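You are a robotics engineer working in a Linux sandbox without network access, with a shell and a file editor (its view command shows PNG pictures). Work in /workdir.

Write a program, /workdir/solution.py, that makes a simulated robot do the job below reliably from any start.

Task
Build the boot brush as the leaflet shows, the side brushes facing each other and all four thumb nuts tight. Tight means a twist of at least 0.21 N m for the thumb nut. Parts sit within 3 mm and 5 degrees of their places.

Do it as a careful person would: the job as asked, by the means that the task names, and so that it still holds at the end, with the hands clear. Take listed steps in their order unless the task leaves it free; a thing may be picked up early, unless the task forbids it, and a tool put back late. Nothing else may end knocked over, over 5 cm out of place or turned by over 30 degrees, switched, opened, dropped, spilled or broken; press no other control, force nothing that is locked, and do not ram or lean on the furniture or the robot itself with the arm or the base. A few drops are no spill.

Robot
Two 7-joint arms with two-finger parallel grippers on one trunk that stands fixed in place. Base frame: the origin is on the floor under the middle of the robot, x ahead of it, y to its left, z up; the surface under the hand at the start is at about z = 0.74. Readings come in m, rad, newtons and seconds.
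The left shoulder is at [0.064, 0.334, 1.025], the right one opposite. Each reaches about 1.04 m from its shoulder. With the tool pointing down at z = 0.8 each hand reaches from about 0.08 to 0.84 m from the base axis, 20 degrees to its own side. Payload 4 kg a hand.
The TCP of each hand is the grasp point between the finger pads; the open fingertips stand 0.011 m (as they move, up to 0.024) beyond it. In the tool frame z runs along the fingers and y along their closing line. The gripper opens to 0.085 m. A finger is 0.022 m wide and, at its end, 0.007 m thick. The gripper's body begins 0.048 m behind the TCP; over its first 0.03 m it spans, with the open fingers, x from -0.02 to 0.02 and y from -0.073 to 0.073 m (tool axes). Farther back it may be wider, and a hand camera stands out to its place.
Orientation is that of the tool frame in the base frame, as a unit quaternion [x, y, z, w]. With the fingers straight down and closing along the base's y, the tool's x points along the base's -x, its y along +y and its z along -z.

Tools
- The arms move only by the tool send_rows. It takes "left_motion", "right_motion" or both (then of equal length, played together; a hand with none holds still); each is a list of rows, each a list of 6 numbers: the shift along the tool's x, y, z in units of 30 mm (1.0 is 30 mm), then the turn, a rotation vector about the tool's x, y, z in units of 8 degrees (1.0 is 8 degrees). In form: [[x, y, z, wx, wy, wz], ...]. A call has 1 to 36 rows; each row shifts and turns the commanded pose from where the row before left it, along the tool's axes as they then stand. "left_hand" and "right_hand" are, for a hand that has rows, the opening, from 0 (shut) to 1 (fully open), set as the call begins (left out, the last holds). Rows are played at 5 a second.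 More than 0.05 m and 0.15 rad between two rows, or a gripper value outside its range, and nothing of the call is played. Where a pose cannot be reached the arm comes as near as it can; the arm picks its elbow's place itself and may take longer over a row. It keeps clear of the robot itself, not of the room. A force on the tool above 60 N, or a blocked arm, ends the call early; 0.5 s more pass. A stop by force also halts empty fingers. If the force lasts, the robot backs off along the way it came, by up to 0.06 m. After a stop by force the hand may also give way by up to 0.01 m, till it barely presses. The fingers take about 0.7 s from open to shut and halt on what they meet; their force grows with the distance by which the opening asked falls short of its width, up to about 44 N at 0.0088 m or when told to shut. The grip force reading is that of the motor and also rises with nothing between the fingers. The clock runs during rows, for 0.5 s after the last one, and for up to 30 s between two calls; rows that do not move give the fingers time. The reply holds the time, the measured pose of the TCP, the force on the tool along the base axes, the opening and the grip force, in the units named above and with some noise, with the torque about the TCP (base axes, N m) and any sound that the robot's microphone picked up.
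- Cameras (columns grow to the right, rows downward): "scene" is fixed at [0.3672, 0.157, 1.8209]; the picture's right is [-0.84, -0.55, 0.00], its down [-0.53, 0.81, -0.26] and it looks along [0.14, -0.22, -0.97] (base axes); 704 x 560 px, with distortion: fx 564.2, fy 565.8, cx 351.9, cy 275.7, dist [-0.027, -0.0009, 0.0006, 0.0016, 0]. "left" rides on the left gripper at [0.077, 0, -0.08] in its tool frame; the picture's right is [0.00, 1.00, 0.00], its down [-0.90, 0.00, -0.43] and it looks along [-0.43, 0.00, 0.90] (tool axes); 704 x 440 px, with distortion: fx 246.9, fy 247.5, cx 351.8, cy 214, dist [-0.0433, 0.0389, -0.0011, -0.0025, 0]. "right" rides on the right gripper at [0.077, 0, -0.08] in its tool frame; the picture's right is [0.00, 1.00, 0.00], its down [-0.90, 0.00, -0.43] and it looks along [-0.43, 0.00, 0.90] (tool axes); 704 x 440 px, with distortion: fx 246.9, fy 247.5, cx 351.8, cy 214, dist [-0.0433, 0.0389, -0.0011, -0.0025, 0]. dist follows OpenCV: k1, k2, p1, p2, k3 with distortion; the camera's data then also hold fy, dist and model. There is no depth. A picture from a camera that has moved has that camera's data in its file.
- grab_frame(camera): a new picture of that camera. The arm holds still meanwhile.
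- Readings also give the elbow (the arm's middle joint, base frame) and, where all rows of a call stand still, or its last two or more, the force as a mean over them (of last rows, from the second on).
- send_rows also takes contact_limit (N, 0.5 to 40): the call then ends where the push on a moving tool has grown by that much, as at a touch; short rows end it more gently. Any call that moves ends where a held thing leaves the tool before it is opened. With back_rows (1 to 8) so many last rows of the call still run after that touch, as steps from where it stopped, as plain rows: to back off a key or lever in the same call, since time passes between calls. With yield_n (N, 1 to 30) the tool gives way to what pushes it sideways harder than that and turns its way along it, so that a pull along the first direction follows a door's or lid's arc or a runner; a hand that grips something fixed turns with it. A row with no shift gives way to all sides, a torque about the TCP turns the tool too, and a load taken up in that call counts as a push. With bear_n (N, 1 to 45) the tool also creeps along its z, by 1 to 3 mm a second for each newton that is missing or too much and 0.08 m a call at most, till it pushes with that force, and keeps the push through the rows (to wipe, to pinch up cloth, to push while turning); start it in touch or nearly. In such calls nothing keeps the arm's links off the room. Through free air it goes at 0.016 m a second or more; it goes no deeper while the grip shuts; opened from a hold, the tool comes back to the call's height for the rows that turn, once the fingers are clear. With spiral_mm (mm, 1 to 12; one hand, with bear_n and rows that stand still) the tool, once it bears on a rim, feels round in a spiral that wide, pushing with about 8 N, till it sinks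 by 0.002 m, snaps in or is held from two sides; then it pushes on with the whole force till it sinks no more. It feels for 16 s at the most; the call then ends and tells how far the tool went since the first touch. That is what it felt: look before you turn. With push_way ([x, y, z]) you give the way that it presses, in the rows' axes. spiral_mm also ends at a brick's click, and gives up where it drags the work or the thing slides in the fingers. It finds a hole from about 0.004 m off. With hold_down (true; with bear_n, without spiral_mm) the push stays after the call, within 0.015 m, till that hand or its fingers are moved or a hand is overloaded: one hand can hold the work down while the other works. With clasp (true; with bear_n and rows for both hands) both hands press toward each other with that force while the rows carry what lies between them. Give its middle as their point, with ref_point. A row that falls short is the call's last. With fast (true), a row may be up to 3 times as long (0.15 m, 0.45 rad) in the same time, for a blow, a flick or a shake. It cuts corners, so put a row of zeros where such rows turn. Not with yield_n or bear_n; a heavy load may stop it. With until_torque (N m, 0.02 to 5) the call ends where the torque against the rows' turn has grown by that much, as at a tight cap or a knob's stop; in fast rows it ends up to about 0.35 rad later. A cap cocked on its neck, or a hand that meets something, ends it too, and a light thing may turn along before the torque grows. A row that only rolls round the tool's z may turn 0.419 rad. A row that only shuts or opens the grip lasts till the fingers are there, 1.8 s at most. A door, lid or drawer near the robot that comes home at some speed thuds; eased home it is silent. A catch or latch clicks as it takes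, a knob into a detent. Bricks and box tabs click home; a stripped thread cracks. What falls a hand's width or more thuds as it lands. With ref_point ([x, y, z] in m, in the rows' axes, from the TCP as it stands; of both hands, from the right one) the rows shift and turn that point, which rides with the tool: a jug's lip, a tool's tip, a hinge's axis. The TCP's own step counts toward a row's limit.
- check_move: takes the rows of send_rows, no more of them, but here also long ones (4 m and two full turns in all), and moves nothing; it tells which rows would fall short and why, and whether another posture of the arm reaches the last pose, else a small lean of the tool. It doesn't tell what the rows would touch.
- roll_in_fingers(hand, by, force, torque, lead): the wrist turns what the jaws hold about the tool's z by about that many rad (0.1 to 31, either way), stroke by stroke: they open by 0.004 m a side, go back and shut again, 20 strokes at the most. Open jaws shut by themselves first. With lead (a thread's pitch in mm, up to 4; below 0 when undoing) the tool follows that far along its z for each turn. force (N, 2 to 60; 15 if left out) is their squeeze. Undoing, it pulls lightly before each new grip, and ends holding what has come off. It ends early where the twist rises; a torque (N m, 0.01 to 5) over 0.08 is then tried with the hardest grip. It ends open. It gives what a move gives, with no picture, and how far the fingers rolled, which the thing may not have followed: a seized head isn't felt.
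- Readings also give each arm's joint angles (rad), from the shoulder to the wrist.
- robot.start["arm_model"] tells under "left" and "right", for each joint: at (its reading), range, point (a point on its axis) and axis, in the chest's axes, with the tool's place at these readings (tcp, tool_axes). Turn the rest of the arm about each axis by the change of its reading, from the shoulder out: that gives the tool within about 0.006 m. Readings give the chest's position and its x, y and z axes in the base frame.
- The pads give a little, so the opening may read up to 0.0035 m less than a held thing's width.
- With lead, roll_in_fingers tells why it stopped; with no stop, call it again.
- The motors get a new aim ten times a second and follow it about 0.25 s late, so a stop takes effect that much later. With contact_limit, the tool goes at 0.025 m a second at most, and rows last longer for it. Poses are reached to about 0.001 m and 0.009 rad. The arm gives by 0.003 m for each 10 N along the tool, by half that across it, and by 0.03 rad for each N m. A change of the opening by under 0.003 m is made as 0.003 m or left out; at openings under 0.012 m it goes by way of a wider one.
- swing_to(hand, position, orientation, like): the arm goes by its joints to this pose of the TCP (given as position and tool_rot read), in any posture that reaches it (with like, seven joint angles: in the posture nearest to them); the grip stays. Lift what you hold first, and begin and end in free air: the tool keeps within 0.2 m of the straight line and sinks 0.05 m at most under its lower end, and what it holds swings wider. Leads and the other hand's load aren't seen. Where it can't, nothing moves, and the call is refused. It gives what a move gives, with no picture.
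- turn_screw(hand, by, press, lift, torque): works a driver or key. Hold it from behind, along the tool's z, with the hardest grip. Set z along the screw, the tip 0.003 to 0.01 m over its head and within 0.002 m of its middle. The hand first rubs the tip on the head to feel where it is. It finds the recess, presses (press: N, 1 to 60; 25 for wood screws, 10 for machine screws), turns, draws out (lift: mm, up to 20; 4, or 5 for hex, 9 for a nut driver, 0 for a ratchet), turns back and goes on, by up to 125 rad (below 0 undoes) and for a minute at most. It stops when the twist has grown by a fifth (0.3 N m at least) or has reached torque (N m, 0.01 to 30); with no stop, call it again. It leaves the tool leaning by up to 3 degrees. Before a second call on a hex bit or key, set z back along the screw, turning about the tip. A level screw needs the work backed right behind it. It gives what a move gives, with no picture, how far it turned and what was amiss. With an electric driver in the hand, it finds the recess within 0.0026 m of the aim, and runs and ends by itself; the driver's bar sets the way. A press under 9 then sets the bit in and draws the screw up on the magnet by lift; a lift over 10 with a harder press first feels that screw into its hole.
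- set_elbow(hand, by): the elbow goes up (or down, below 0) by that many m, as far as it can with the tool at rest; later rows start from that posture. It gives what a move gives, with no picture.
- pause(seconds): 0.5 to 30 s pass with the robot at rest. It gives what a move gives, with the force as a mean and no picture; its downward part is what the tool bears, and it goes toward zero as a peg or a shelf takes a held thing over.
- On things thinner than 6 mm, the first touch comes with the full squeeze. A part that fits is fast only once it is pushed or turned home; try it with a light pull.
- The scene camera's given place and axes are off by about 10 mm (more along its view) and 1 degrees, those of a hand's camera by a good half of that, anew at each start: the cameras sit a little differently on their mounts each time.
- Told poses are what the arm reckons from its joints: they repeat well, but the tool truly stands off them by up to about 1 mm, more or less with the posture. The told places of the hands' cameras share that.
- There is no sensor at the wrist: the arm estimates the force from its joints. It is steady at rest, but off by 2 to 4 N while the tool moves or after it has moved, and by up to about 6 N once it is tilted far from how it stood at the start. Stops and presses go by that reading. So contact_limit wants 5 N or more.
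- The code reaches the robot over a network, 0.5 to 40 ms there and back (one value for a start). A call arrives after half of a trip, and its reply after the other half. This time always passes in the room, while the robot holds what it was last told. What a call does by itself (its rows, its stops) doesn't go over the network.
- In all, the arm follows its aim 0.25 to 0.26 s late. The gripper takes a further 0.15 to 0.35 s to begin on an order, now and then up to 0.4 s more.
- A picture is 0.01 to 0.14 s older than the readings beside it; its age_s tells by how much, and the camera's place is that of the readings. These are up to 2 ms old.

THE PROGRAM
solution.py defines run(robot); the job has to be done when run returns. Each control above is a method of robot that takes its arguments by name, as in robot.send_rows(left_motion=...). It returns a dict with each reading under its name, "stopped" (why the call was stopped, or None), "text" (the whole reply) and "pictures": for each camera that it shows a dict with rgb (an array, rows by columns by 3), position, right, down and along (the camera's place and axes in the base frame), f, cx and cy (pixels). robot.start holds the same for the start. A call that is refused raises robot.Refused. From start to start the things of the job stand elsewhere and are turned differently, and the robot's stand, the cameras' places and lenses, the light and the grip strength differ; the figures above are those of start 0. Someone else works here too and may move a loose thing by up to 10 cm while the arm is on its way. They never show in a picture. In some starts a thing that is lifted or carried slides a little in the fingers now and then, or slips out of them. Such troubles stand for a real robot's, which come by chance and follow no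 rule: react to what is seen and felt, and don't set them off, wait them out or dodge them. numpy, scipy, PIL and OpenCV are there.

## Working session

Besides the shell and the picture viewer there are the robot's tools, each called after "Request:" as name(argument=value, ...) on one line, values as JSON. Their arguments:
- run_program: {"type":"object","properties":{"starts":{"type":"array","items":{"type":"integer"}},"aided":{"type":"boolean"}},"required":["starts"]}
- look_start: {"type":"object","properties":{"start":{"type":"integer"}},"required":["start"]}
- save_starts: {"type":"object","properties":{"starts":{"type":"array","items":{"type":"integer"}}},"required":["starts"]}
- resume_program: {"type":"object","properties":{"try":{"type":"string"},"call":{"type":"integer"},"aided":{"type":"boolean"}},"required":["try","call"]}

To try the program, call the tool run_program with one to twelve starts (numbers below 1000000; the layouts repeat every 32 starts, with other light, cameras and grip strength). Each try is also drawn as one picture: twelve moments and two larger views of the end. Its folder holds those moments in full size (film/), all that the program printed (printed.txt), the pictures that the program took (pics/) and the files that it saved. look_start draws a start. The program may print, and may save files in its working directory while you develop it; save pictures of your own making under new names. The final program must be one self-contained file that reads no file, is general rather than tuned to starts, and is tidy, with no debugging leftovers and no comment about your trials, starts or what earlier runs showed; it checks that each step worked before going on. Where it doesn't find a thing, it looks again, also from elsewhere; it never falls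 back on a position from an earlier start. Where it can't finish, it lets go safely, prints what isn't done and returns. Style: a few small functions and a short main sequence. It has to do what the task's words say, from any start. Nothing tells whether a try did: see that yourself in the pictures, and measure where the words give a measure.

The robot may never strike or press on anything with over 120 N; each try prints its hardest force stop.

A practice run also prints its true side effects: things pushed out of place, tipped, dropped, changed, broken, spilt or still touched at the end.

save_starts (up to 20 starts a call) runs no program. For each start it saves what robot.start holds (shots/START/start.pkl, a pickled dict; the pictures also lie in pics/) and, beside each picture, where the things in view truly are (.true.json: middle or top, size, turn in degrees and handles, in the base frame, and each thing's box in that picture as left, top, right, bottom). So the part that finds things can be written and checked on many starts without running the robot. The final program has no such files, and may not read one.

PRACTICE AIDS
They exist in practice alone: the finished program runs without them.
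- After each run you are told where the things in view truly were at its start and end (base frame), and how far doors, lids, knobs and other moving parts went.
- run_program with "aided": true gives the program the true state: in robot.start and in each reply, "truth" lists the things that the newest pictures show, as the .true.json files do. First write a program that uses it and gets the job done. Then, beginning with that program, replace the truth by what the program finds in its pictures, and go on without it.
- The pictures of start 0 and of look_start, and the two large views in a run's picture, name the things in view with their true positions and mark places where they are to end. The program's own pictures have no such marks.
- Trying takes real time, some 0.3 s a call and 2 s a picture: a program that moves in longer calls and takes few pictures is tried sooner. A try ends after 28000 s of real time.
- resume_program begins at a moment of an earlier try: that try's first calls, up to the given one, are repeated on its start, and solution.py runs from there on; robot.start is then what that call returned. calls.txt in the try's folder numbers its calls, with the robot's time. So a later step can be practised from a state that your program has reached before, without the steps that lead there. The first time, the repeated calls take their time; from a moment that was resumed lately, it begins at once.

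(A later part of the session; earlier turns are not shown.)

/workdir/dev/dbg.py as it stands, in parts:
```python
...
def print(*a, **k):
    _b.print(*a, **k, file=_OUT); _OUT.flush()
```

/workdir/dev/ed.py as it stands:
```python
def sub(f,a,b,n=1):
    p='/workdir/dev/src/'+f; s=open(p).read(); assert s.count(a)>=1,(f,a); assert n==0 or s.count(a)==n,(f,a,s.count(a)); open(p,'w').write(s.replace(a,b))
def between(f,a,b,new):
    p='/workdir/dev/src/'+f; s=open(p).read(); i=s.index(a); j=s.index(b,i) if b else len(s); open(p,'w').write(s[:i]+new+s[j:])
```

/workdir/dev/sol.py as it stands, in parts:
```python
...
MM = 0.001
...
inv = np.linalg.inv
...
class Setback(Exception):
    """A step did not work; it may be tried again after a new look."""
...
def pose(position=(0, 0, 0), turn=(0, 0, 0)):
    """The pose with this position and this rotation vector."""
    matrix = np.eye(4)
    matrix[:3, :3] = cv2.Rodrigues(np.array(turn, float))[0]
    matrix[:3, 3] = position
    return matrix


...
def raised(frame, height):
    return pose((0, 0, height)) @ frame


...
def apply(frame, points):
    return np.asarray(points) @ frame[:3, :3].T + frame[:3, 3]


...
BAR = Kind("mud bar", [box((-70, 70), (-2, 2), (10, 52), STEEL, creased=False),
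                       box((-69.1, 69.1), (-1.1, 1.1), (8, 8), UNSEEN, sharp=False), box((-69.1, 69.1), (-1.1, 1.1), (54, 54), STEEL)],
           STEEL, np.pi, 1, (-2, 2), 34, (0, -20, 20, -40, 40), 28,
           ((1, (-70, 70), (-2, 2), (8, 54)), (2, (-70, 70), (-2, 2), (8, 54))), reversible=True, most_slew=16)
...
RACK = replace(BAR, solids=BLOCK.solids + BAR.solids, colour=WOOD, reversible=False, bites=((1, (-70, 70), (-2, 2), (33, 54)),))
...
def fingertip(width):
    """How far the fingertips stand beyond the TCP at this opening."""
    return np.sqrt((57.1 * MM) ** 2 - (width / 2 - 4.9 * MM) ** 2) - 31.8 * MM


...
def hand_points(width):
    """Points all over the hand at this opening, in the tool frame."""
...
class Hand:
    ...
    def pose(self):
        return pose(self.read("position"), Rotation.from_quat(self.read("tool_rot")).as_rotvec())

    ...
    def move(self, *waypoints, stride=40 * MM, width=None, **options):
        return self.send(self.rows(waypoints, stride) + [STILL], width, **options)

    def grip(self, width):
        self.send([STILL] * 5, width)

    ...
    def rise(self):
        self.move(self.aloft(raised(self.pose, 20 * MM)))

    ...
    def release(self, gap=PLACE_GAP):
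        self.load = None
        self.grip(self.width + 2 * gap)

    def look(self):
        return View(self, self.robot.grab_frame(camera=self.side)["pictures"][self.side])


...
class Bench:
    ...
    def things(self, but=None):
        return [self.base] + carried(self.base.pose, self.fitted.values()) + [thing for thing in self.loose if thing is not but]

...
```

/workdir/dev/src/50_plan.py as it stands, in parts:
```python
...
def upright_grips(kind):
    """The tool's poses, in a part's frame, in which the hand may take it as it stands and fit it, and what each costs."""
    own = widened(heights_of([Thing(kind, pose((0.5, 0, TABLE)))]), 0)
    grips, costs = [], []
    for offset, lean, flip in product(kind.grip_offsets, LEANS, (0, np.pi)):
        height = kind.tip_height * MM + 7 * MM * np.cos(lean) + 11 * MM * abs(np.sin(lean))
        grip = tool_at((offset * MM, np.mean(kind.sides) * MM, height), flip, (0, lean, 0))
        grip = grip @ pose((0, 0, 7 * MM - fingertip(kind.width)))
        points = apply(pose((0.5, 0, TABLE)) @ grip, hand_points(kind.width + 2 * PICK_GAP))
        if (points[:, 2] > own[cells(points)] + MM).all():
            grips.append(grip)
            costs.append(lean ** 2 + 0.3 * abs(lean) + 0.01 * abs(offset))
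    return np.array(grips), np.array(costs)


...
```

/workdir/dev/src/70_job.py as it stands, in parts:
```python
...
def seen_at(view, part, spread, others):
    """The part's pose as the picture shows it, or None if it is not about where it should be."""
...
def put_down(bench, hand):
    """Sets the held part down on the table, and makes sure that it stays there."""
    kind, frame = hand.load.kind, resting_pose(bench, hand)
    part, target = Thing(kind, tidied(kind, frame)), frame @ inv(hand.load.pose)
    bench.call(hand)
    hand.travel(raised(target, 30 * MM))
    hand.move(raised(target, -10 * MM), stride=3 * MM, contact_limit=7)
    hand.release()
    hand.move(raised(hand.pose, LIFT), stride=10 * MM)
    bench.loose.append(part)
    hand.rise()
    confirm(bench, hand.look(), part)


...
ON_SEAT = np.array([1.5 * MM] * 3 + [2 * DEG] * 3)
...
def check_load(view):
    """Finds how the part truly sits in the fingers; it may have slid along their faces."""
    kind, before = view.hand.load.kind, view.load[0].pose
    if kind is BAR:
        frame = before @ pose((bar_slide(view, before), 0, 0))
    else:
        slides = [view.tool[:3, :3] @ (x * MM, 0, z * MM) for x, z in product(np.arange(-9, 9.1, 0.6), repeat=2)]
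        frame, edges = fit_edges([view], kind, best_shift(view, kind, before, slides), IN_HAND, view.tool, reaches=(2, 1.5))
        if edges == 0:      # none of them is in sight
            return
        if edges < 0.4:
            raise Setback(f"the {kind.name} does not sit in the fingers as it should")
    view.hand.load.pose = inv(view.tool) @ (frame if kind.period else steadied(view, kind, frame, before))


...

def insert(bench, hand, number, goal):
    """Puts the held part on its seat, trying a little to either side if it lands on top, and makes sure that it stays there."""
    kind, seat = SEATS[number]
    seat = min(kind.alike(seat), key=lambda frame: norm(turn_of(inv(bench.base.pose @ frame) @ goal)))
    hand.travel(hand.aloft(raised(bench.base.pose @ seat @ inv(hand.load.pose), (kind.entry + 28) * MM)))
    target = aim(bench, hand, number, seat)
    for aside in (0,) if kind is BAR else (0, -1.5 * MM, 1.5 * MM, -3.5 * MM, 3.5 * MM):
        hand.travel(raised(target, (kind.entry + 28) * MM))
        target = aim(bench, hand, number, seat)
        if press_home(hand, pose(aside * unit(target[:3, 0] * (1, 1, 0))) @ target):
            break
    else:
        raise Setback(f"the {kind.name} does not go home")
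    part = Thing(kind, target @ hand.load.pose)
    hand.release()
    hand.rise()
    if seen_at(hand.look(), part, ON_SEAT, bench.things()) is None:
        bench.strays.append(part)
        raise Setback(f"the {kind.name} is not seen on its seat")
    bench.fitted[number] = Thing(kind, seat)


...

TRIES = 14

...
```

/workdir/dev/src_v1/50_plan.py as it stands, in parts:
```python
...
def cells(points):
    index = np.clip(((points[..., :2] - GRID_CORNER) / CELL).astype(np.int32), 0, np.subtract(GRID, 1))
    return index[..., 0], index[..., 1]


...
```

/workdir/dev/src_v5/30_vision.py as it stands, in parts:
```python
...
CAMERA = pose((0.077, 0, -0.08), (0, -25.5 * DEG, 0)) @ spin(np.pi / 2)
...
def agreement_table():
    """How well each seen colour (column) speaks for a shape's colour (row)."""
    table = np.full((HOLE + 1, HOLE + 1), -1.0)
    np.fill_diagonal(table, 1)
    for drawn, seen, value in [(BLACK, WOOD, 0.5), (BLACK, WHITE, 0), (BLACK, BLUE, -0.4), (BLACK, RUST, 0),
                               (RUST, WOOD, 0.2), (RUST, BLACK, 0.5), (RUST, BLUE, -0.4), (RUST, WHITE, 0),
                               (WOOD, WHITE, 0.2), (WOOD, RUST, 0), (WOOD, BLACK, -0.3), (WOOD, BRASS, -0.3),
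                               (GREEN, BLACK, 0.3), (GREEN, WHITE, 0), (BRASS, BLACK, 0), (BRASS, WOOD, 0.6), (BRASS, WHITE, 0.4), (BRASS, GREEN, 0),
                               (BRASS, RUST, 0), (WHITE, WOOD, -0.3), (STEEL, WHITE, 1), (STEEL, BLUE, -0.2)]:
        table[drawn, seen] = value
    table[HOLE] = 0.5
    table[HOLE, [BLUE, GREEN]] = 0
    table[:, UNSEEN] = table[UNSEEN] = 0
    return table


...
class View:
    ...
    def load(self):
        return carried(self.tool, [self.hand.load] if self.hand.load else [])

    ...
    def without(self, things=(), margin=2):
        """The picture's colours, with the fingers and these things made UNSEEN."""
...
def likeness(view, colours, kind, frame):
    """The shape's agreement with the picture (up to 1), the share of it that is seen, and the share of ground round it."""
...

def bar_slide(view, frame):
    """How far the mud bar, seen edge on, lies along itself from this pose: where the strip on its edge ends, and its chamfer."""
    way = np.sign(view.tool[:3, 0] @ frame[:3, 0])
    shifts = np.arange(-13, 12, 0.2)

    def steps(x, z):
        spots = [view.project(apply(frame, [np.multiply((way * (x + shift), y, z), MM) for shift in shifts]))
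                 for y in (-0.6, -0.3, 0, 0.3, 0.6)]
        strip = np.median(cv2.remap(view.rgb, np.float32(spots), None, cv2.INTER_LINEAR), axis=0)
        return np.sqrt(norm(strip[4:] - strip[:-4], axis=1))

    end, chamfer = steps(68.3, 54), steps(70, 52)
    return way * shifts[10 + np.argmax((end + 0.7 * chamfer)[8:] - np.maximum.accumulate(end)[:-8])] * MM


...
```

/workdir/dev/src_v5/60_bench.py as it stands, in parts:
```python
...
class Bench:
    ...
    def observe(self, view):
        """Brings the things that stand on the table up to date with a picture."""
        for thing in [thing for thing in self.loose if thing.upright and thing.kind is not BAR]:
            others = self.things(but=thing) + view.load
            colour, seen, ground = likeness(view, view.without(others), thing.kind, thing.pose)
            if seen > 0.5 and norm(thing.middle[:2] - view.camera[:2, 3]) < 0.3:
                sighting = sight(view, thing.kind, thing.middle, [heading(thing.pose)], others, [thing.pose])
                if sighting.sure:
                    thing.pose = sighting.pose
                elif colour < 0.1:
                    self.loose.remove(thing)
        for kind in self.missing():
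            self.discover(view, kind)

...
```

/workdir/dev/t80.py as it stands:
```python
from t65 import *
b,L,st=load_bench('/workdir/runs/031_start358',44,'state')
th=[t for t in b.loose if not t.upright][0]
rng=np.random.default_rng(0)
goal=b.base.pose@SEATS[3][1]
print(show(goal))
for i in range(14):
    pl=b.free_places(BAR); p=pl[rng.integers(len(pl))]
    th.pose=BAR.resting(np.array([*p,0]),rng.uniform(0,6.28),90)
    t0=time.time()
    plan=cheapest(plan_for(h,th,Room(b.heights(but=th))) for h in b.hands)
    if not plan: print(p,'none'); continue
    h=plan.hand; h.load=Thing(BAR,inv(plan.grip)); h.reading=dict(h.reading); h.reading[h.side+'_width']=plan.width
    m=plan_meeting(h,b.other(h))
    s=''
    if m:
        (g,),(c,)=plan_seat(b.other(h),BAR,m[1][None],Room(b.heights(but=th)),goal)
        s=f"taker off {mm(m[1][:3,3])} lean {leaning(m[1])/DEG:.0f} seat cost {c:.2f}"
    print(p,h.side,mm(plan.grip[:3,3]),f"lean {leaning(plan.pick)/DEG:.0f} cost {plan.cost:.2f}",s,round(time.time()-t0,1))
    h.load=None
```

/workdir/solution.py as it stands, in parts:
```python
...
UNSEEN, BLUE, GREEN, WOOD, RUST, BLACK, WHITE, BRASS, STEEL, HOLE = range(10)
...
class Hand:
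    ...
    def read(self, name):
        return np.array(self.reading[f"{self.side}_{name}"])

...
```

```bash
cd /workdir/dev; python3 - <<'E'
from ed import *
sub('70_job.py','''def insert(bench, hand, number, goal):''','''def stands_proud(hand, part):
    """Feels with the shut fingers whether the part that they have just let go stands too high."""
    level, opening = raised(hand.pose, part.top + MM - apply(hand.pose, hand_points(0))[:, 2].min()), hand.width
    hand.move(raised(level, 22 * MM))
    hand.grip(0)
    touched = hand.move(level, stride=3 * MM, contact_limit=7)
    hand.move(raised(level, 22 * MM))
    hand.grip(opening)
    return bool(touched)


def insert(bench, hand, number, goal):''')
sub('70_job.py','''    hand.release()
    hand.rise()
    if seen_at(hand.look(), part, ON_SEAT, bench.things()) is None:
        bench.strays.append(part)
        raise Setback(f"the {kind.name} is not seen on its seat")''','''    hand.release()
    propped = kind is BAR and stands_proud(hand, part)      # from above, it looks the same with an end on top of its slot
    hand.rise()
    if propped or seen_at(hand.look(), part, ON_SEAT, bench.things()) is None:
        bench.strays.append(part)
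        raise Setback(f"the {kind.name} is not on its seat")''')
E
bash build.sh dev/dbg.py dev/resume.py dev/trace.py
```

```text
(no output)
```

Request:
resume_program(try="runs/031_start358", call=142, aided=true)

```text
start 358: the program ran to its end; ended at 520 s after 85 calls; force stops 0; side effects: none; picture: runs/040_start358/film.png
truly, at the start (base frame, m): boot brush base middle [0.581, -0.162, 0.79], turned -106.0 degrees; sole brush middle [0.509, 0.125, 0.759], turned 170.0 degrees; sole brush middle [0.499, 0.253, 0.759], turned -138.0 degrees; sole brush middle [0.84, 0.191, 0.759], turned 66.0 degrees; mud bar middle [0.634, 0.225, 0.771], turned -108.0 degrees; side brush middle [0.685, 0.041, 0.76], turned -91.0 degrees; side brush middle [0.513, -0.368, 0.76], turned 83.0 degrees; post spacer middle [0.524, -0.485, 0.757], turned -80.0 degrees; post spacer middle [0.384, -0.438, 0.757], turned -154.0 degrees; post spacer middle [0.394, -0.371, 0.757], turned -160.0 degrees; post spacer middle [0.385, -0.321, 0.757], turned -134.0 degrees; thumb nut middle [0.743, -0.519, 0.748], turned -10.0 degrees; thumb nut middle [0.694, -0.385, 0.748], turned -70.0 degrees; thumb nut middle [0.437, -0.451, 0.748], turned 164.0 degrees; thumb nut middle [0.72, -0.601, 0.748], turned -169.0 degrees; bar block middle [0.634, 0.225, 0.753], turned -18.0 degrees
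truly, at the end (base frame, m): boot brush base middle [0.581, -0.162, 0.79], turned -106.0 degrees; sole brush middle [0.6, -0.167, 0.773], turned -106.0 degrees; sole brush middle [0.54, -0.151, 0.773], turned 74.0 degrees; sole brush middle [0.659, -0.184, 0.773], turned 74.0 degrees; mud bar middle [0.49, -0.136, 0.777], turned -106.0 degrees; side brush middle [0.685, 0.041, 0.76], turned -91.0 degrees; side brush middle [0.513, -0.368, 0.76], turned 83.0 degrees; post spacer middle [0.524, -0.485, 0.757], turned -80.0 degrees; post spacer middle [0.384, -0.438, 0.757], turned -154.0 degrees; post spacer middle [0.394, -0.371, 0.757], turned -160.0 degrees; post spacer middle [0.385, -0.321, 0.757], turned -134.0 degrees; thumb nut middle [0.743, -0.519, 0.748], turned -10.0 degrees; thumb nut middle [0.694, -0.385, 0.748], turned -70.0 degrees; thumb nut middle [0.437, -0.451, 0.748], turned 164.0 degrees; thumb nut middle [0.72, -0.601, 0.748], turned -169.0 degrees
```

```bash
cd /workdir; sed -n '/check_load/,$p' runs/040_start358/log.txt | cut -c1-230
```

```text
  check_load [v6 cpu0.0] mud bar slid(tool axes) [-11.   0.   0.] [-0.  0. -0.] edges 1.0 true-est [ 2.62 10.46 -0.26] yaw -106.0 tilt 0
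  refit_base [v6 cpu0.3] seat moved [ 0.43 -0.24  0.53] [ 0.09 -0.08  0.01] edges 0.76 0.85
    #38 t431 r 5  p[ 481.  -163.4  862.7] w4.0 F[ 1.3  0.3 -0.4]     
  check_load [v7 cpu0.0] mud bar slid(tool axes) [-5.4  0.  -0. ] [ 0.  0. -0.] edges 0.85 true-est [ 4.14 15.87 -0.28] yaw -107.0 tilt 0
  refit_base [v7 cpu0.3] seat moved [-0.59  0.16  0.53] [ 0.06 -0.14  0.15] edges 0.75 0.89
    #40 t433 r 2  p[ 483.4 -158.3  842.3] w4.0 F[-0.6  0.4 -0.2]     
    #41 t436 r 17 {'contact_limit': 16} p[ 483.8 -157.9  811.7] w4.0 F[1.3 0.  0.3] STOP stopped in row 15 (right hand): the force on the tool change    
  press_home [v7 cpu0.0] True above 5.0 aside [1.16 0.22]
    #43 t440 r 5 {'right_hand': 0.141} p[ 483.9 -157.1  811.6] w12.0 F[1.  2.1 0.4]     
    #44 t440 r 2  p[ 483.8 -156.8  848.6] w12.0 F[-1.1 -1.   0.8]     
    #45 t442 r 5 {'right_hand': 0.0} p[ 483.8 -156.8  848.5] w0.0 F[-1.  -0.9  0.7]     
    #46 t445 r 9 {'contact_limit': 7} p[ 484.8 -158.2  832.7] w0.0 F[-1.3  0.2  1.1] STOP stopped in row 9 (right hand): the force on the tool changed    
    #47 t446 r 2  p[ 483.6 -156.2  848.5] w0.0 F[-0.5 -1.   0.3]     
    #48 t448 r 5 {'right_hand': 0.141} p[ 483.7 -156.6  848.6] w12.0 F[0.1 0.  0.5]     
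    #49 t449 r 2  p[ 484.2 -156.9  881.3] w12.0 F[ 0.6 -1.7 -0.8]     
  fit_part SETBACK the mud bar is not on its seat
Setback: the mud bar is not on its seat.
== recover
    #50 t450 r 2  p[ 483.9 -157.1  901.2] w12.0 F[0.5 1.3 0.7]     
    #51 t454 r 15 {'right_hand': 1.0} p[ 553.4 -152.2  940.2] w85.2 F[ 0.2  0.  -0.9]     
  place_base [v8 cpu0.6] True edges 0.83 [-0.39  0.03  0.  ] [ 0.    0.   -0.04]
  track_down mud bar [ 489.88 -135.3   746.23] h-106.14 s0.15 at [ 489.89 -135.38  777.23]
    #53 t456 r 6 {'right_hand': 1.0} p[ 460.2 -129.3  924.1] w85.2 F[0.6 0.4 0.8]     
    #55 t460 r 15 {'right_hand': 1.0} p[ 495.1 -105.6  925.7] w85.2 F[-0.6  1.7  0.8]     
    #57 t464 r 15 {'right_hand': 1.0} p[ 519.8 -137.4  924.8] w85.2 F[ 0.   1.  -0.3]     
    #59 t468 r 15 {'right_hand': 1.0} p[ 489.1 -166.2  925.4] w85.2 F[1.2 1.8 2.1]     
  locate [v12 cpu6.9] mud bar [ 497.51 -110.26  761.83] h73.87 s14.01 foot 12.9 upright False true-est [-0.37 -0.54  1.09] yaw -106.0 tilt 14
  track_down [v12 cpu8.1] True fitted 3->3
== 3 mud bar
  choose_plan [v12 cpu0.3] left mud bar at [ 497.51 -110.26  761.83] h73.87 s14.01 lean 11/3 off [ 3.56  0.   53.86] w4+8 goal None cost 1.15
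    #61 t479 r 14  p[ 479.1 -530.4 1049.4] w85.2 F[1.3 0.4 0.6]     
    #62 t484 l 22 {'left_hand': 1.0} p[ 494.1 -119.8  881.9] w85.2 F[1.  0.7 0. ]     
  observe [v13 cpu0.0] 12
  seen_at [v13 cpu0.0] True mud bar edges 0.5 [ 0.39  0.13 -0.1 ] [ 0.01 -0.    0.03] true-est [-0.36 -0.96  1.09] yaw -106.0 tilt 14
    #64 t487 l 5 {'left_hand': 0.235} p[ 494.3 -119.5  882.1] w19.6 F[1.  0.7 0.1]     
    #65 t488 l 2 {'left_hand': 0.235} p[ 494.3 -118.7  864.2] w19.6 F[2.1 0.7 0.2]     
  observe [v14 cpu0.0] 12
  seen_at [v14 cpu0.0] True mud bar edges 0.5 [-0.46  0.09  0.11] [ 0.03 -0.    0.1 ] true-est [-0.15 -0.53  1.09] yaw -106.0 tilt 14
  approach [v14 cpu0.9] left mud bar at [ 497.27 -110.27  761.83] h74.00 s14.01 lean 11/3 off [ 3.56  0.   53.86] w4+8 goal None cost 1.10 true-est [-0.15 -0.53  1.09] yaw -106.0 tilt 14
    #67 t489 l 2  p[ 494.4 -119.9  865.5] w19.6 F[1.8 0.6 0.8]     
    #68 t492 l 3 {'contact_limit': 10} p[ 494.9 -119.5  814.4] w19.6 F[ 2.2 -0.4  0.3]     
    #69 t494 l 5 {'left_hand': 0.0} p[ 494.7 -119.5  814.5] w4.0 F[ 1.4 -0.2  0.7]     
    #70 t496 l 9  p[ 491.3 -131.6  901.5] w4.0 F[ 1.9  0.7 -1.1]     
  check_load [v15 cpu0.0] mud bar slid(tool axes) [ 0.78 -0.    0.16] [-0. -0.  0.] edges 0.5 true-est [-0.25  0.74  0.92] yaw -106.0 tilt 0
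  refit_base [v15 cpu0.3] seat moved [-0.36 -0.22 -0.02] [ 0.02 -0.01 -0.03] edges 0.74 0.82
    #72 t498 l 3  p[ 490.2 -131.7  855.1] w4.0 F[ 1.2  0.7 -1. ]     
  check_load [v16 cpu0.0] mud bar slid(tool axes) [-0. -0.  0.] [-0. -0. -0.] edges 0.82 true-est [0.05 0.86 1.31] yaw -106.0 tilt 0
  refit_base [v16 cpu0.3] seat moved [-0.02  0.22  0.07] [-0.01  0.03  0.  ] edges 0.75 0.86
    #74 t499 l 2  p[ 491.2 -131.2  834.9] w4.0 F[ 0.7 -0.6 -0.3]     
    #75 t503 l 17 {'contact_limit': 16} p[ 491.2 -132.7  798.3] w4.0 F[-2.1  4.1 12.2]     
  press_home [v16 cpu0.0] True above -0.9 aside [ 0.91 -0.64]
    #76 t506 l 5 {'left_hand': 0.141} p[ 491.2 -132.8  798.3] w12.0 F[ 1.8  0.1 -0.1]     
    #77 t507 l 3  p[ 490.7 -132.6  841.3] w12.0 F[1.2 1.8 0. ]     
    #78 t509 l 5 {'left_hand': 0.0} p[ 490.7 -132.6  841.2] w0.0 F[1.3 1.6 0.1]     
    #79 t510 l 6 {'contact_limit': 7} p[ 491.2 -132.8  827.3] w0.0 F[ 0.6 -0.1  0.2]     
    #80 t511 l 2  p[ 491.3 -132.5  849.7] w0.0 F[0.6 0.7 1.6]     
    #81 t513 l 5 {'left_hand': 0.141} p[ 491.3 -132.5  849.7] w12.0 F[0.6 0.6 1.4]     
    #82 t514 l 2  p[ 491.2 -133.   882.7] w12.0 F[3.4 0.1 0.8]     
  seen_at [v17 cpu0.0] True mud bar edges 0.82 [-0.41  0.87 -0.33] [1.65 0.16 0.06] true-est [ 0.36 -0.14  0.58] yaw -106.0 tilt 0
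== 3 mud bar (fitted)
== 4 spacer
== 5 spacer
== 6 spacer
== 7 spacer
== 8 side brush
== 9 side brush
== 10 thumb nut
== 11 thumb nut
== 12 thumb nut
== 13 thumb nut
    #84 t515 l 2  p[ 490.8 -132.7  902.4] w12.0 F[0.4 0.4 1. ]     
    #85 t520 l 22  p[ 482.1  530.5 1049.9] w12.0 F[ 0.9 -1.   0.2]     
The boot brush is built.
END sim 520.3 real 177.95091772079468
```

```bash
cd /workdir/dev; python3 - <<'E'
from ed import *
sub('30_vision.py','''def bar_slide(view, frame):''','''def shows_bar_end(grip):
    """Whether the mud bar's end on the camera's side lies well inside the picture with this grip."""
    ends = apply(inv(grip @ CAMERA), [(x * MM, 0, 54 * MM) for x in (-80, 80)])
    return (ends[:, 1] > -0.8 * ends[:, 2]).all()


def bar_slide(view, frame):''')
sub('50_plan.py','''        if (points[:, 2] > own[cells(points)] + MM).all():
''','''        if (points[:, 2] > own[cells(points)] + MM).all() and (kind not in (BAR, RACK) or shows_bar_end(grip)):
''')
sub('70_job.py','''        frame = before @ pose((bar_slide(view, before), 0, 0))
''','''        frame = before @ pose((bar_slide(view, before), 0, 0)) if shows_bar_end(inv(view.hand.load.pose)) else before
''')
E
bash build.sh dev/dbg.py dev/resume.py dev/trace.py
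cat > t83.py <<'E'
from off import *
def lst(k):
    g,c=upright_grips.__wrapped__(k)
    out={}
    for a,b in zip(g,c):
        tip=apply(a,(0,0,fingertip(k.width)-7*MM)); s=np.sign(a[0,0])
        out.setdefault(int(round(tip[0]*1000*s)),set()).add(int(round(np.degrees(np.arctan2(a[0,2]*s,-a[2,2])))))
    for o in sorted(out): print(o,sorted(out[o]))
lst(RACK); print(); sol.shows_bar_end=lambda g:True; lst(RACK)
E
OMP_NUM_THREADS=1 python3 t83.py; OMP_NUM_THREADS=1 python3 t80.py; cat t28.py
```

```text
-40 [-55, 35, 45, 55]
-20 [-55, -45, -35, -25, 15, 25, 35, 45, 55]
0 [-55, -45, -35, -25, -15, 0, 15, 25, 35, 45, 55]
20 [-55, -45, -35, -25, -15, 0, 15, 25, 35, 45, 55]
40 [-55, -45, -35, -25, -15, 0, 15, 25, 35, 45, 55]

-40 [-55, -45, -35, -25, -15, 0, 15, 25, 35, 45, 55]
-20 [-55, -45, -35, -25, -15, 0, 15, 25, 35, 45, 55]
0 [-55, -45, -35, -25, -15, 0, 15, 25, 35, 45, 55]
20 [-55, -45, -35, -25, -15, 0, 15, 25, 35, 45, 55]
40 [-55, -45, -35, -25, -15, 0, 15, 25, 35, 45, 55]
[ 489.69 -135.25  745.7 ] h73.80 s0.00
[0.7  0.46] left [ 0.   20.36 31.  ] lean 0 cost 5.51 taker off [40.   -0.   59.23] lean 0 seat cost 0.71 0.9
[0.8  0.24] left [-48.67  20.36  31.  ] lean 0 cost 6.06 taker off [ 0.   -0.   59.23] lean 0 seat cost 0.06 0.4
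[0.5  0.14] right [ 0.   20.36 31.  ] lean 0 cost 5.47 taker off [-40.     0.    59.23] lean 0 seat cost 0.69 0.6
[0.52 0.32] left [ 0.   20.36 31.  ] lean 0 cost 5.50 taker off [44.72 -0.   61.21] lean 15 seat cost 0.20 0.3
[0.8  0.32] left [-48.67  20.36  31.  ] lean 0 cost 13.53 taker off [ 0.   -0.   59.23] lean 0 seat cost 0.06 0.8
[0.56 0.44] left [ 0.   20.36 31.  ] lean 0 cost 5.51 taker off [40.   -0.   59.23] lean 0 seat cost 0.71 0.3
[0.78 0.34] left [ 0.   20.36 31.  ] lean 0 cost 5.75 taker off [44.72 -0.   61.21] lean 15 seat cost 0.20 0.4
[ 0.48 -0.58] right [ 0.   20.36 31.  ] lean 0 cost 5.51 taker off [-40.     0.    59.23] lean 0 seat cost 0.69 0.3
[0.54 0.4 ] left [ 0.   20.36 31.  ] lean 0 cost 5.51 taker off [44.72 -0.   61.21] lean 15 seat cost 0.20 0.3
[ 0.52 -0.6 ] right [ 0.   20.36 31.  ] lean 0 cost 5.51 taker off [-40.     0.    59.23] lean 0 seat cost 0.69 0.5
[0.56 0.46] left [ 0.   20.36 31.  ] lean 0 cost 5.51 taker off [40.   -0.   59.23] lean 0 seat cost 0.71 0.6
[0.48 0.24] left [ 0.   20.36 31.  ] lean 0 cost 5.52 taker off [40.   -0.   59.23] lean 0 seat cost 0.71 0.6
[0.52 0.1 ] right [ 0.   20.36 31.  ] lean 0 cost 5.48 taker off [-40.     0.    59.23] lean 0 seat cost 0.69 0.7
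[0.46 0.44] left [ 0.   20.36 31.  ] lean 0 cost 5.51 taker off [40.   -0.   59.23] lean 0 seat cost 0.71 0.3
from off import *
from multiprocessing import Pool
def bench_at(s):
    b=Bench(Rob(start(s%32))); base,loose,b.table,fo=pickle.load(open(f"/tmp/B{s}.pkl","rb")); b.foreign=foreign_heights(fo)
    b.base=Thing(BASE,base); b.loose=[Thing(RACK if n=='mud bar' else BYNAME[n],p) for n,p in loose]; return b
def setpose(h,T):
    h.reading=dict(h.reading); h.reading[h.side+'_position']=T[:3,3]; h.reading[h.side+'_tool_rot']=Rotation.from_matrix(T[:3,:3]).as_quat()
def fake_take(b,p):
    part=b.lift_out(p.part); h=p.hand; setpose(h,p.pick); h.reading[h.side+'_width']=p.width; h.load=Thing(part.kind,inv(p.grip)); return part
def fake_stand(b,h):
    out=''; t=b.other(h)
    m=None if can_stand(h) else plan_meeting(h,t)
    if m:
        fr,g=m; out+=f"[meet leans {slant(fr@inv(h.load.pose)@DOWN)/DEG:.0f},{slant(fr@g@DOWN)/DEG:.0f} z{fr[2,3]:.2f} grip{mm(g[:3,3]).round()} {slant(g@DOWN)/DEG:.0f}]"
        t.load=Thing(h.load.kind,inv(g)); h.load=None; h=t; setpose(h,fr@g); h.reading[h.side+'_width']=h.load.kind.width
    f=resting_pose(b,h)
    b.loose.append(Thing(h.load.kind,f)); h.load=None; return out+f"->{f[:2,3].round(2)} s{slant(f)/DEG:.0f}"
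def one(s):
    b=bench_at(s); out=f'{s%32} {s}:'
    if not seats_in_reach(b.hands,b.base.pose):
        sh=shift_for_base(b); out+=f' drag{mm(sh).round()}'; b.base.pose=pose(sh)@b.base.pose
    for n,(kind,seat) in enumerate(SEATS):
        for k in range(3):
            t0=time.time()
            try: 
                p=choose_plan(b,kind,seat)
                out+=f" {kind.name[:2]}{p.hand.side[0]}{np.degrees(slant(p.grip@DOWN)):.0f}"
                fake_take(b,p)
                if p.goal is None: out+='*'+fake_stand(b,p.hand)
            except Setback as e: out+=f' FAIL({e})'; break
            out+=(f'({time.time()-t0:.0f}s)' if time.time()-t0>3 else '')
            if p.goal is not None: b.fitted[n]=Thing(kind,seat); p.hand.load=None; break
    return out
if __name__=='__main__':
    S={}
    for d in sorted(glob.glob('/tmp/B*.pkl')): S[int(d[6:-4])%32]=int(d[6:-4])
    for r in Pool(2).imap(one,[S[k] for k in sorted(S)]): print(r,flush=True)
```

```bash
cd /workdir/dev; ls /tmp/B*.pkl | wc -l; OMP_NUM_THREADS=1 timeout 560 python3 t28.py | cut -c1-200
```

```text
41
1 97: drag[-9. -0.  0.] sol0 sol0 sol0 mul45 spr0 spr25 spr15 spr25 sir0 sil0 thr0 thr0*->[ 0.46 -0.16] s0 thl0 thr0 thr0
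2 2: drag[-27.  43.   0.] sol0 sol0 sol0 mul0 spl0 spl35 spr0 spr35 sir0 sil0 thl0 thr0*->[0.4 0. ] s0 thl0 thr0 thr0*->[0.4 0. ] s0 thl0
3 99: sor0 sol0 sol0 mul25 spr0 spr0 spr0 spr15 sir0 sil0 thr0 thr0 thr0 thr15*->[0.44 0.  ] s0 thl0
4 4: sol0 sol0 sol15*->[0.5 0.3] s0 sol0 mul15 spl0 spl0 spr25 spr15 sir0 sil0 thr0 thr0 thr15*->[0.46 0.12] s0 thr0 thr15*->[0.46 0.12] s0 thr0
5 101: sol0 sol0 sol15*->[0.46 0.36] s0 sol0 mul0 spl0 spl0 spr25 spr15 sil0 sir0 thr0 thr0 thr15*->[0.4  0.02] s0 thr0 thr15*->[0.4  0.02] s0 thl0
6 102: sor0 sol0 sor55*->[0.44 0.08] s0 sor0 mul0 spr0 spr0 spr15 spr35 sir0 sir15 thr0 thr0 thr0 thr0
7 103: sor0 sol0 sol0 mul0 spr0 spr0 spr0 spr0 sir0 sir0 thr0 thr0 thr0 thr15*->[0.42 0.08] s0 thr0
8 200: drag[-64.  32.   0.] sol0 sol0 sol0 mul45 spr35 spr0 spr0 spr0 sil0 sir0 thr0*->[ 0.54 -0.16] s0 thl0 thr0 thr35*->[ 0.56 -0.18] s0 thr0 thr45*->[ 0.56 -0.18] s0 thr0
9 201: sor0 sol0 sol0 mul0 spr0 spl15 spr0 spr15 sir0 sil0 thl0 thl0 thr0 thr0*->[0.44 0.  ] s0 thl0
10 202: drag[-29.  11.   0.] sol0 sol0 sol25*->[ 0.42 -0.26] s0 sol0 mul0 spl0 spl0 spl25 spr0 sil0 sir0 thl0 thl0 thr0*->[0.4 0. ] s0 thl0 thr0
11 203: sol0 sol0 sol35*->[ 0.58 -0.28] s0 sor0 mul0 spr0 spr0 spr0 spr25 sil0 sil0 thr0 thr0 thr0 thr0*->[0.44 0.  ] s0 thl0
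12 204: sol0 sol0 sol15*->[ 0.42 -0.1 ] s0 sol0 mul15 spl0 spl0 spr0 spr15 sir0 sil0 thr0 thr0 thr0 thr25*->[ 0.4  -0.08] s0 thl0
13 205: drag[-18.  12.   0.] sol0 sol0 sol0 mul15 spl35 spr0 spr0 spr15 sil0 sir0 thl0 thr0 thl0 thr15*->[ 0.46 -0.02] s0 thl0
14 206: sol0 sol0 sol0 mul0 spl0 spr0 spr0 spr15 sir15 sir0 thr0 thr0 thr0 thr15*->[0.4  0.02] s0 thl0
15 207: sor0 sol0 sol0 mul15 spr0 spr0 spr0 spr0 sir0 sir0 thr0 thr0 thr0 thr0
16 208: sol0 sol0 sol15*->[0.5  0.36] s0 sol0 mul0 spr0 spr0 spr15 spr0 sil0 sir0 thr0 thr0 thr15*->[0.46 0.2 ] s0 thl0 thr15*->[0.46 0.2 ] s0 thl0
17 17: drag[-18.  12.   0.] sor0 sol0 sol0 mul15 spr0 spl0 spr0 spr0 sir0 sil0 thr0 thl0 thr0 thr0
18 210: sor0 sol0 sol0 mul0 spl0 spr0 spr0 spr0 sir0 sir15 thr0 thr0 thl0*->[0.38 0.  ] s0 thr0 thl0
19 211: sol0 sol0 sol0 mul0 spl0 spl0 spr0 spr25 sil0 sil15 thr0 thr0 thr0 thr15*->[0.4  0.02] s0 thl0
20 212: sol0 sol0 sor15*->[0.52 0.3 ] s0 sol0 mul0 spl0 spr0 spr0 spr0 sir0 sir0*->[0.45 0.23] s0 sir0 thr0 thr0 thr0 thr0
21 213: sol0 sol0 sol0 mul0 spl0 spl0 spr0 spr0 sir0 sil15 thr0 thr0 thr0 thr15*->[0.4  0.12] s0 thl0
22 214: sol0 sol0 sol0 mul35 spr0 spr0 spr0 spr0 sil0 sir0 thr0 thr0 thr0 thr0
23 23: sol0 sol0 sor25*->[0.74 0.12] s0 sol0 mul0 spl0 spl0 spl0 spr35 sil0 sir0 thr0 thr0 thr0 thr15*->[0.38 0.  ] s0 thl0
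24 216: drag[-53. -32.   0.] sor0 sol0*->[0.54 0.08] s0 sor0 sol15*->[0.54 0.08] s0 sor0 mul35 spr0 spr0 spr0 spr0 sir15 sir0 thr0 thr0 thr0 thr25*->[0.5  0.02] s0 thr0
25 217: sol0 sol0 sol15*->[ 0.46 -0.2 ] s0 sol0 mul0 spl0 spr0 spr0 spr15 sir0 sil0 thl0 thr0 thr0 thr15*->[0.4  0.02] s0 thl0
26 218: sor0 sol0 sol0 mul0 spr0 spr0 spr15 spr0 sir0 sil0 thr0 thr0 thr0*->[0.4  0.02] s0 thl0 thr0
27 219: sor0 sol0 sor35*->[0.5  0.28] s0 sol0 mul15 spr0 spr0 spr0 spr35 sir0 sil0 thr0 thr0 thr0 thr0*->[0.44 0.  ] s0 thl0
28 220: sol0 sol0 sol0 mul0 spl0 spl0 spl15 spr25 sil0 sir15 thr0 thr0 thr0 thr25*->[0.44 0.02] s0 thl0
29 221: sor0 sor0 sol0 mul0 spr0 spr0 spr0 spr25 sir0 sir45 thr0 thr0 thr0 thr0
30 222: drag[-9. -0.  0.] sol0 sol0 sol0 mul0 spr0 spr0 spl25 spr0 sil0 sir0 thr0 thr0 thr0*->[ 0.46 -0.12] s0 thl0 thr15*->[ 0.46 -0.12] s0 thl0
31 31: sol0 sol0 sol15*->[0.48 0.36] s0 sol0 mul0 spr0 spr0 spr0 spl35 sir0 sil0 thr0 thr0 thr0 thr15*->[ 0.42 -0.16] s0 thr0
```

```bash
cd /workdir; cat dev/src/35_strays.py
```

```text
# ---------------------------------------------------------------- parts that have fallen

TUMBLE = np.diag([6 * MM] * 3 + [12 * DEG] * 3)
ASKEW = np.array([2 * MM] * 3 + [4 * DEG] * 3)


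class Trace:
    """What a picture shows beyond the things that are known. What lies in or behind the screen, a map of heights, is left out."""

    def __init__(self, view, things, screen):
        pixels = np.stack(np.meshgrid(*(np.arange(1.5, size, 4) for size in view.colours.shape[::-1])), -1)
        clear = np.all([screen[cells(view.on_level(pixels.reshape(-1, 2), z))] < z + MM
                        for z in TABLE + np.arange(0, TALLEST, 20 * MM)], axis=0).reshape(pixels.shape[:2])
        self.view, self.colours = view, cv2.medianBlur(view.without(), 3) * clear.repeat(4, 0).repeat(4, 1)
        expected = np.full_like(self.colours, BLUE)
        for thing in sorted(things, key=lambda thing: (thing.kind is not BASE, thing.middle[2])):
            drawing, window = view.draw(thing.kind.solids, thing.pose)
            expected[window] = np.where(drawing > 0, drawing, expected[window])
        self.rival = np.max([np.where(cv2.dilate(np.uint8(expected == colour), np.ones((5, 5))), AGREEMENT[colour, self.colours], -1)
                             for colour in np.unique(expected)], axis=0).astype(np.float32)
        self.least = np.where(np.isin(expected, (BLUE, GREEN)), -2, -0.3).astype(np.float32)

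    def gains(self, drawing, window=...):
        """By how much the drawn colours explain each pixel better than the known things do."""
        return np.maximum(AGREEMENT[drawing, self.colours[window]] - self.rival[window], self.least[window]) * (drawing > 0)

    def gain(self, kind, frame):
        """The same for a whole shape, as an area. The faces of a standing mud bar only mirror the table, so they are left out."""
        solids = kind.solids[1:] if kind is BAR and abs(frame[2, 1]) < 0.35 else kind.solids
        scale = norm(apply(frame, kind.middle) - self.view.camera[:3, 3]) / self.view.focal[0]
        return self.gains(*self.view.draw(solids, frame)).sum() * scale ** 2


def likely_places(traces, kind):
    """Points over the table where the pictures agree on something unknown with this kind's colours, the likeliest first."""
    axes = np.arange(0.3, 1.05, 6 * MM), np.arange(-0.8, 0.8, 6 * MM), TABLE + np.arange(6, 112, 8) * MM
    points = np.stack(np.meshgrid(*axes, indexing="ij"), -1)
    votes = np.zeros(points.shape[:3])
    for trace in traces:
        signs = np.max([trace.gains(colour) for colour in {solid.colour for solid in kind.solids} - {HOLE, UNSEEN}], axis=0)
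        pixels = trace.view.project(points.reshape(-1, 3)).astype(np.float32).reshape(len(points), -1, 2)
        votes += cv2.remap(cv2.morphologyEx(signs, cv2.MORPH_OPEN, np.ones((3, 3))), pixels, None, cv2.INTER_LINEAR).reshape(votes.shape)
    votes = np.maximum(votes - 2.5, 0) ** 2
    while votes.any():
        peak = points[np.unravel_index(gaussian_filter(votes, 1.5).argmax(), votes.shape)]
        weights = votes * (norm(points - peak, axis=-1) < 0.8 * norm(kind.size))
        yield (weights[..., None] * points).sum((0, 1, 2)) / weights.sum()
        votes -= weights


def attitudes(kind):
    """The shape, with what shows of it at the origin, turned all the ways in which it may have come to lie."""
    def turned(middle, *angles):
        return [pose(turn=turn) @ pose(-middle) for turn in Rotation.from_euler("ZYX", list(product(*angles)), degrees=True).as_rotvec()]

    if not kind.period:
        return turned(kind.middle, range(0, 360, 30), [0], range(0, 181, 30))
    standing = turned(kind.corners[-4:].mean(0), range(0, 180, 3), range(-24, 25, 8), [0]) if kind is BAR else []
    return standing + turned(kind.middle, range(0, 180, 20), (-35, 0, 35, 90), range(0, 360, 30))


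def distinct(kind, frames, count):
    """The first so many of the poses that are turned unlike each other."""
    picked = []
    for frame in frames:
        if len(picked) < count and not any(kind.coincides(frame, other, 1, 28 * DEG) for other in picked):
            picked.append(frame)
    return picked


def right_side_up(kind, frame):
    return kind.turned_over(frame) if kind.reversible and frame[2, 2] < 0 else frame


def level_y(kind, frame):
    """The pose, turned to have its y level if the shape is round."""
    return frame if kind.period else frame @ spin(np.arctan2(frame[2, 1], frame[2, 0]))


def laid_flat(kind, frame):
    """The nearest pose in which the shape lies flat on the table."""
    axis = max(level_y(kind, frame)[:3, :3].T, key=lambda axis: abs(axis[2]))
    tilt = Rotation.align_vectors([(0, 0, np.sign(axis[2]))], [axis])[0].as_rotvec()
    frame = nudged(frame, np.r_[0, 0, 0, tilt], pose(apply(frame, kind.middle)))
    return raised(frame, -Thing(kind, frame).foot)


def tidied(kind, frame):
    """The pose with the right side up, and laid flat if it all but lies so."""
    frame = level_y(kind, right_side_up(kind, frame))
    flat = laid_flat(kind, frame)
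    return flat if kind.coincides(frame, flat, 3.5 * MM, 8 * DEG) else frame


def rough_fits(traces, kind, frames, others):
    """A few unlike poses near these in which the shape explains the pictures, borne by the table or by the other things."""
    ceiling = widened(heights_of(others), 4 * MM)
    floor = -widened(-ceiling, 18 * MM)
    steps = TUMBLE[:6 if kind.period else 5]

    def settled(frame):
        points = apply(frame, kind.skin)
        lift = np.clip(0, *((heights[cells(points)] - points[:, 2]).max() for heights in (floor, ceiling)))
        return right_side_up(kind, raised(frame, lift))

    def score(frame):
        frame = settled(frame)
        return sum(trace.gain(kind, frame) for trace in traces)

    frames = [settled(frame) for frame in frames]
    for count, scale, rounds in ((10, 1, 2), (4, 0.5, 3)):
        frames = [settled(climb(score, frame, scale * steps, frame @ pose(kind.middle), rounds)[0])
                  for frame in distinct(kind, sorted(frames, key=score, reverse=True), count)]
    return frames


def fine_fits(traces, kind, frames, others):
    """The poses after edge fits, each with the share of its edges that are found, their number less half the rest, and its gains."""
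    def fitted(start, spread, pivot, reach):
        frame, edges = fit_edges(views, kind, start, spread, pivot, others, (reach, reach, 3, 2, 1.5))
        count = sum(len(edges_in_sight(view, kind, frame, others)[0]) for view in views)
        return frame, edges, count * (1.5 * edges - 0.5), sorted(trace.gain(kind, frame) for trace in traces)

    views = [trace.view for trace in traces]
    for start, reach in product(frames, (3, 7)):
        yield (fit := fitted(start, ASKEW * (1, 1, 1, 1, 1, kind.period > 0), start @ pose(kind.middle), reach))
        flat = laid_flat(kind, fit[0])
        if kind.coincides(fit[0], flat, 6 * MM, 15 * DEG):
            yield fitted(flat, ON_TABLE, pose(apply(flat, kind.middle)), 3)


def lookalikes(kind, frame):
    """The poses for which a fit may have mistaken this one."""
    if kind is BAR:
        return [frame @ pose((x * MM, 0, z * MM), (roll * DEG, 0, 0))
                for x, z, roll in ((-9, 0, 0), (9, 0, 0), (0, 5, -2), (0, 5, 2), (0, -5, -2), (0, -5, 2))]
    return [kind.turned_over(frame)] if kind is NUT else []


def locate(traces, kind, hints, others):
    """The pose of a part that may lie anyhow, or None. The hints are poses that are worth trying as well."""
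    fits, places = list(fine_fits(traces, kind, hints, others)), likely_places(traces, kind)
    for _ in range(3):
        for place in islice(places, 1):
            fits += fine_fits(traces, kind, rough_fits(traces, kind, pose(place) @ attitudes(kind), others), others)
        best = max(fits, key=lambda fit: fit[2])[0]
        fits += fine_fits(traces, kind, rough_fits(traces, kind, [best], others) + lookalikes(kind, best), others)
        frames, edges, support, gains = map(np.array, zip(*fits))
        seen_twice, gains = gains[:, -2] > 0.4 * np.prod(kind.size[:2]), gains.sum(1)
        fair = seen_twice & (edges > 0.5) & (gains > 0.5 * gains.max()) & [Thing(kind, frame).foot > -2.5 * MM for frame in frames]
        if fair.any():
            return tidied(kind, frames[np.where(fair, 0.5 * support / support[fair].max() + edges + gains / gains.max(), 0).argmax()])
    return None
```

```bash
cd /workdir/dev; python3 - <<'E'
from ed import *
sub('70_job.py','TRIES = 14','TRIES = 20')
E
bash build.sh; cd ..; python3 - <<'E'
import ast,re,collections
src=open('solution.py').read(); t=ast.parse(src)
names=collections.Counter(re.findall(r'[A-Za-z_][A-Za-z_0-9]*',src))
for n in ast.walk(t):
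    if isinstance(n,(ast.FunctionDef,ast.ClassDef)) and names[n.name]<2: print('unused def',n.name)
    if isinstance(n,ast.alias) and names[(n.asname or n.name)]<2: print('unused import',n.name)
for n in t.body:
    if isinstance(n,ast.Assign):
        for x in ast.walk(n.targets[0]):
            if isinstance(x,ast.Name) and names[x.id]<2: print('unused',x.id)
for f in ast.walk(t):
    if isinstance(f,ast.FunctionDef):
        loads={x.id for x in ast.walk(f) if isinstance(x,ast.Name) and isinstance(x.ctx,ast.Load)}
        st={x.id for x in ast.walk(f) if isinstance(x,ast.Name) and isinstance(x.ctx,ast.Store)}|{a.arg for a in f.args.args}
        u=st-loads-{'_','self'}
        if u: print('unused local',f.name,u)
        if f.end_lineno-f.lineno>22: print('long',f.name,f.end_lineno-f.lineno)
L=src.split('\n'); print(len(L),collections.Counter(len(l)//10*10 for l in L if len(l)>=120))
print([i+1 for i,l in enumerate(L) if len(l)>140]); print(re.findall(r'\n{4,}.*',src))
E
```

```text
unused def run
unused def __post_init__
unused local observe {'ground'}
1961 Counter({120: 66, 130: 26, 140: 1})
[379]
['\n\n\n\n# ---------------------------------------------------------------- maps of the table', '\n\n\n\n# ---------------------------------------------------------------- parts that have fallen']
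```

```bash
cd /workdir/dev; python3 - <<'E'
from ed import *
sub('60_bench.py','colour, seen, ground = likeness(view, view.without(others), thing.kind, thing.pose)','colour, seen, _ = likeness(view, view.without(others), thing.kind, thing.pose)')
between('30_vision.py','    for drawn, seen, value in [(BLACK, WOOD, 0.5)','        table[drawn, seen] = value','''    for drawn, seen, value in [(BLACK, WOOD, 0.5), (BLACK, WHITE, 0), (BLACK, BLUE, -0.4), (BLACK, RUST, 0),
                               (RUST, WOOD, 0.2), (RUST, BLACK, 0.5), (RUST, BLUE, -0.4), (RUST, WHITE, 0),
                               (WOOD, WHITE, 0.2), (WOOD, RUST, 0), (WOOD, BLACK, -0.3), (WOOD, BRASS, -0.3),
                               (BRASS, BLACK, 0), (BRASS, WOOD, 0.6), (BRASS, WHITE, 0.4), (BRASS, GREEN, 0),
                               (BRASS, RUST, 0), (GREEN, BLACK, 0.3), (GREEN, WHITE, 0), (WHITE, WOOD, -0.3),
                               (STEEL, WHITE, 1), (STEEL, BLUE, -0.2)]:
''')
import glob
for f in sorted(glob.glob('src/*.py')):
    s=open(f).read().strip('\n')+'\n'
    open(f,'w').write(s+('' if f.endswith('70_job.py') else '\n\n'))
E
bash build.sh; cd ..; grep -c '' solution.py; python3 -c "
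import re;s=open('solution.py').read();print(re.findall(r'\n{4,}.*',s), max(map(len,s.split('\n'))))"; cp solution.py dev/clean_v6.py
```

```text
1962
[] 138
```

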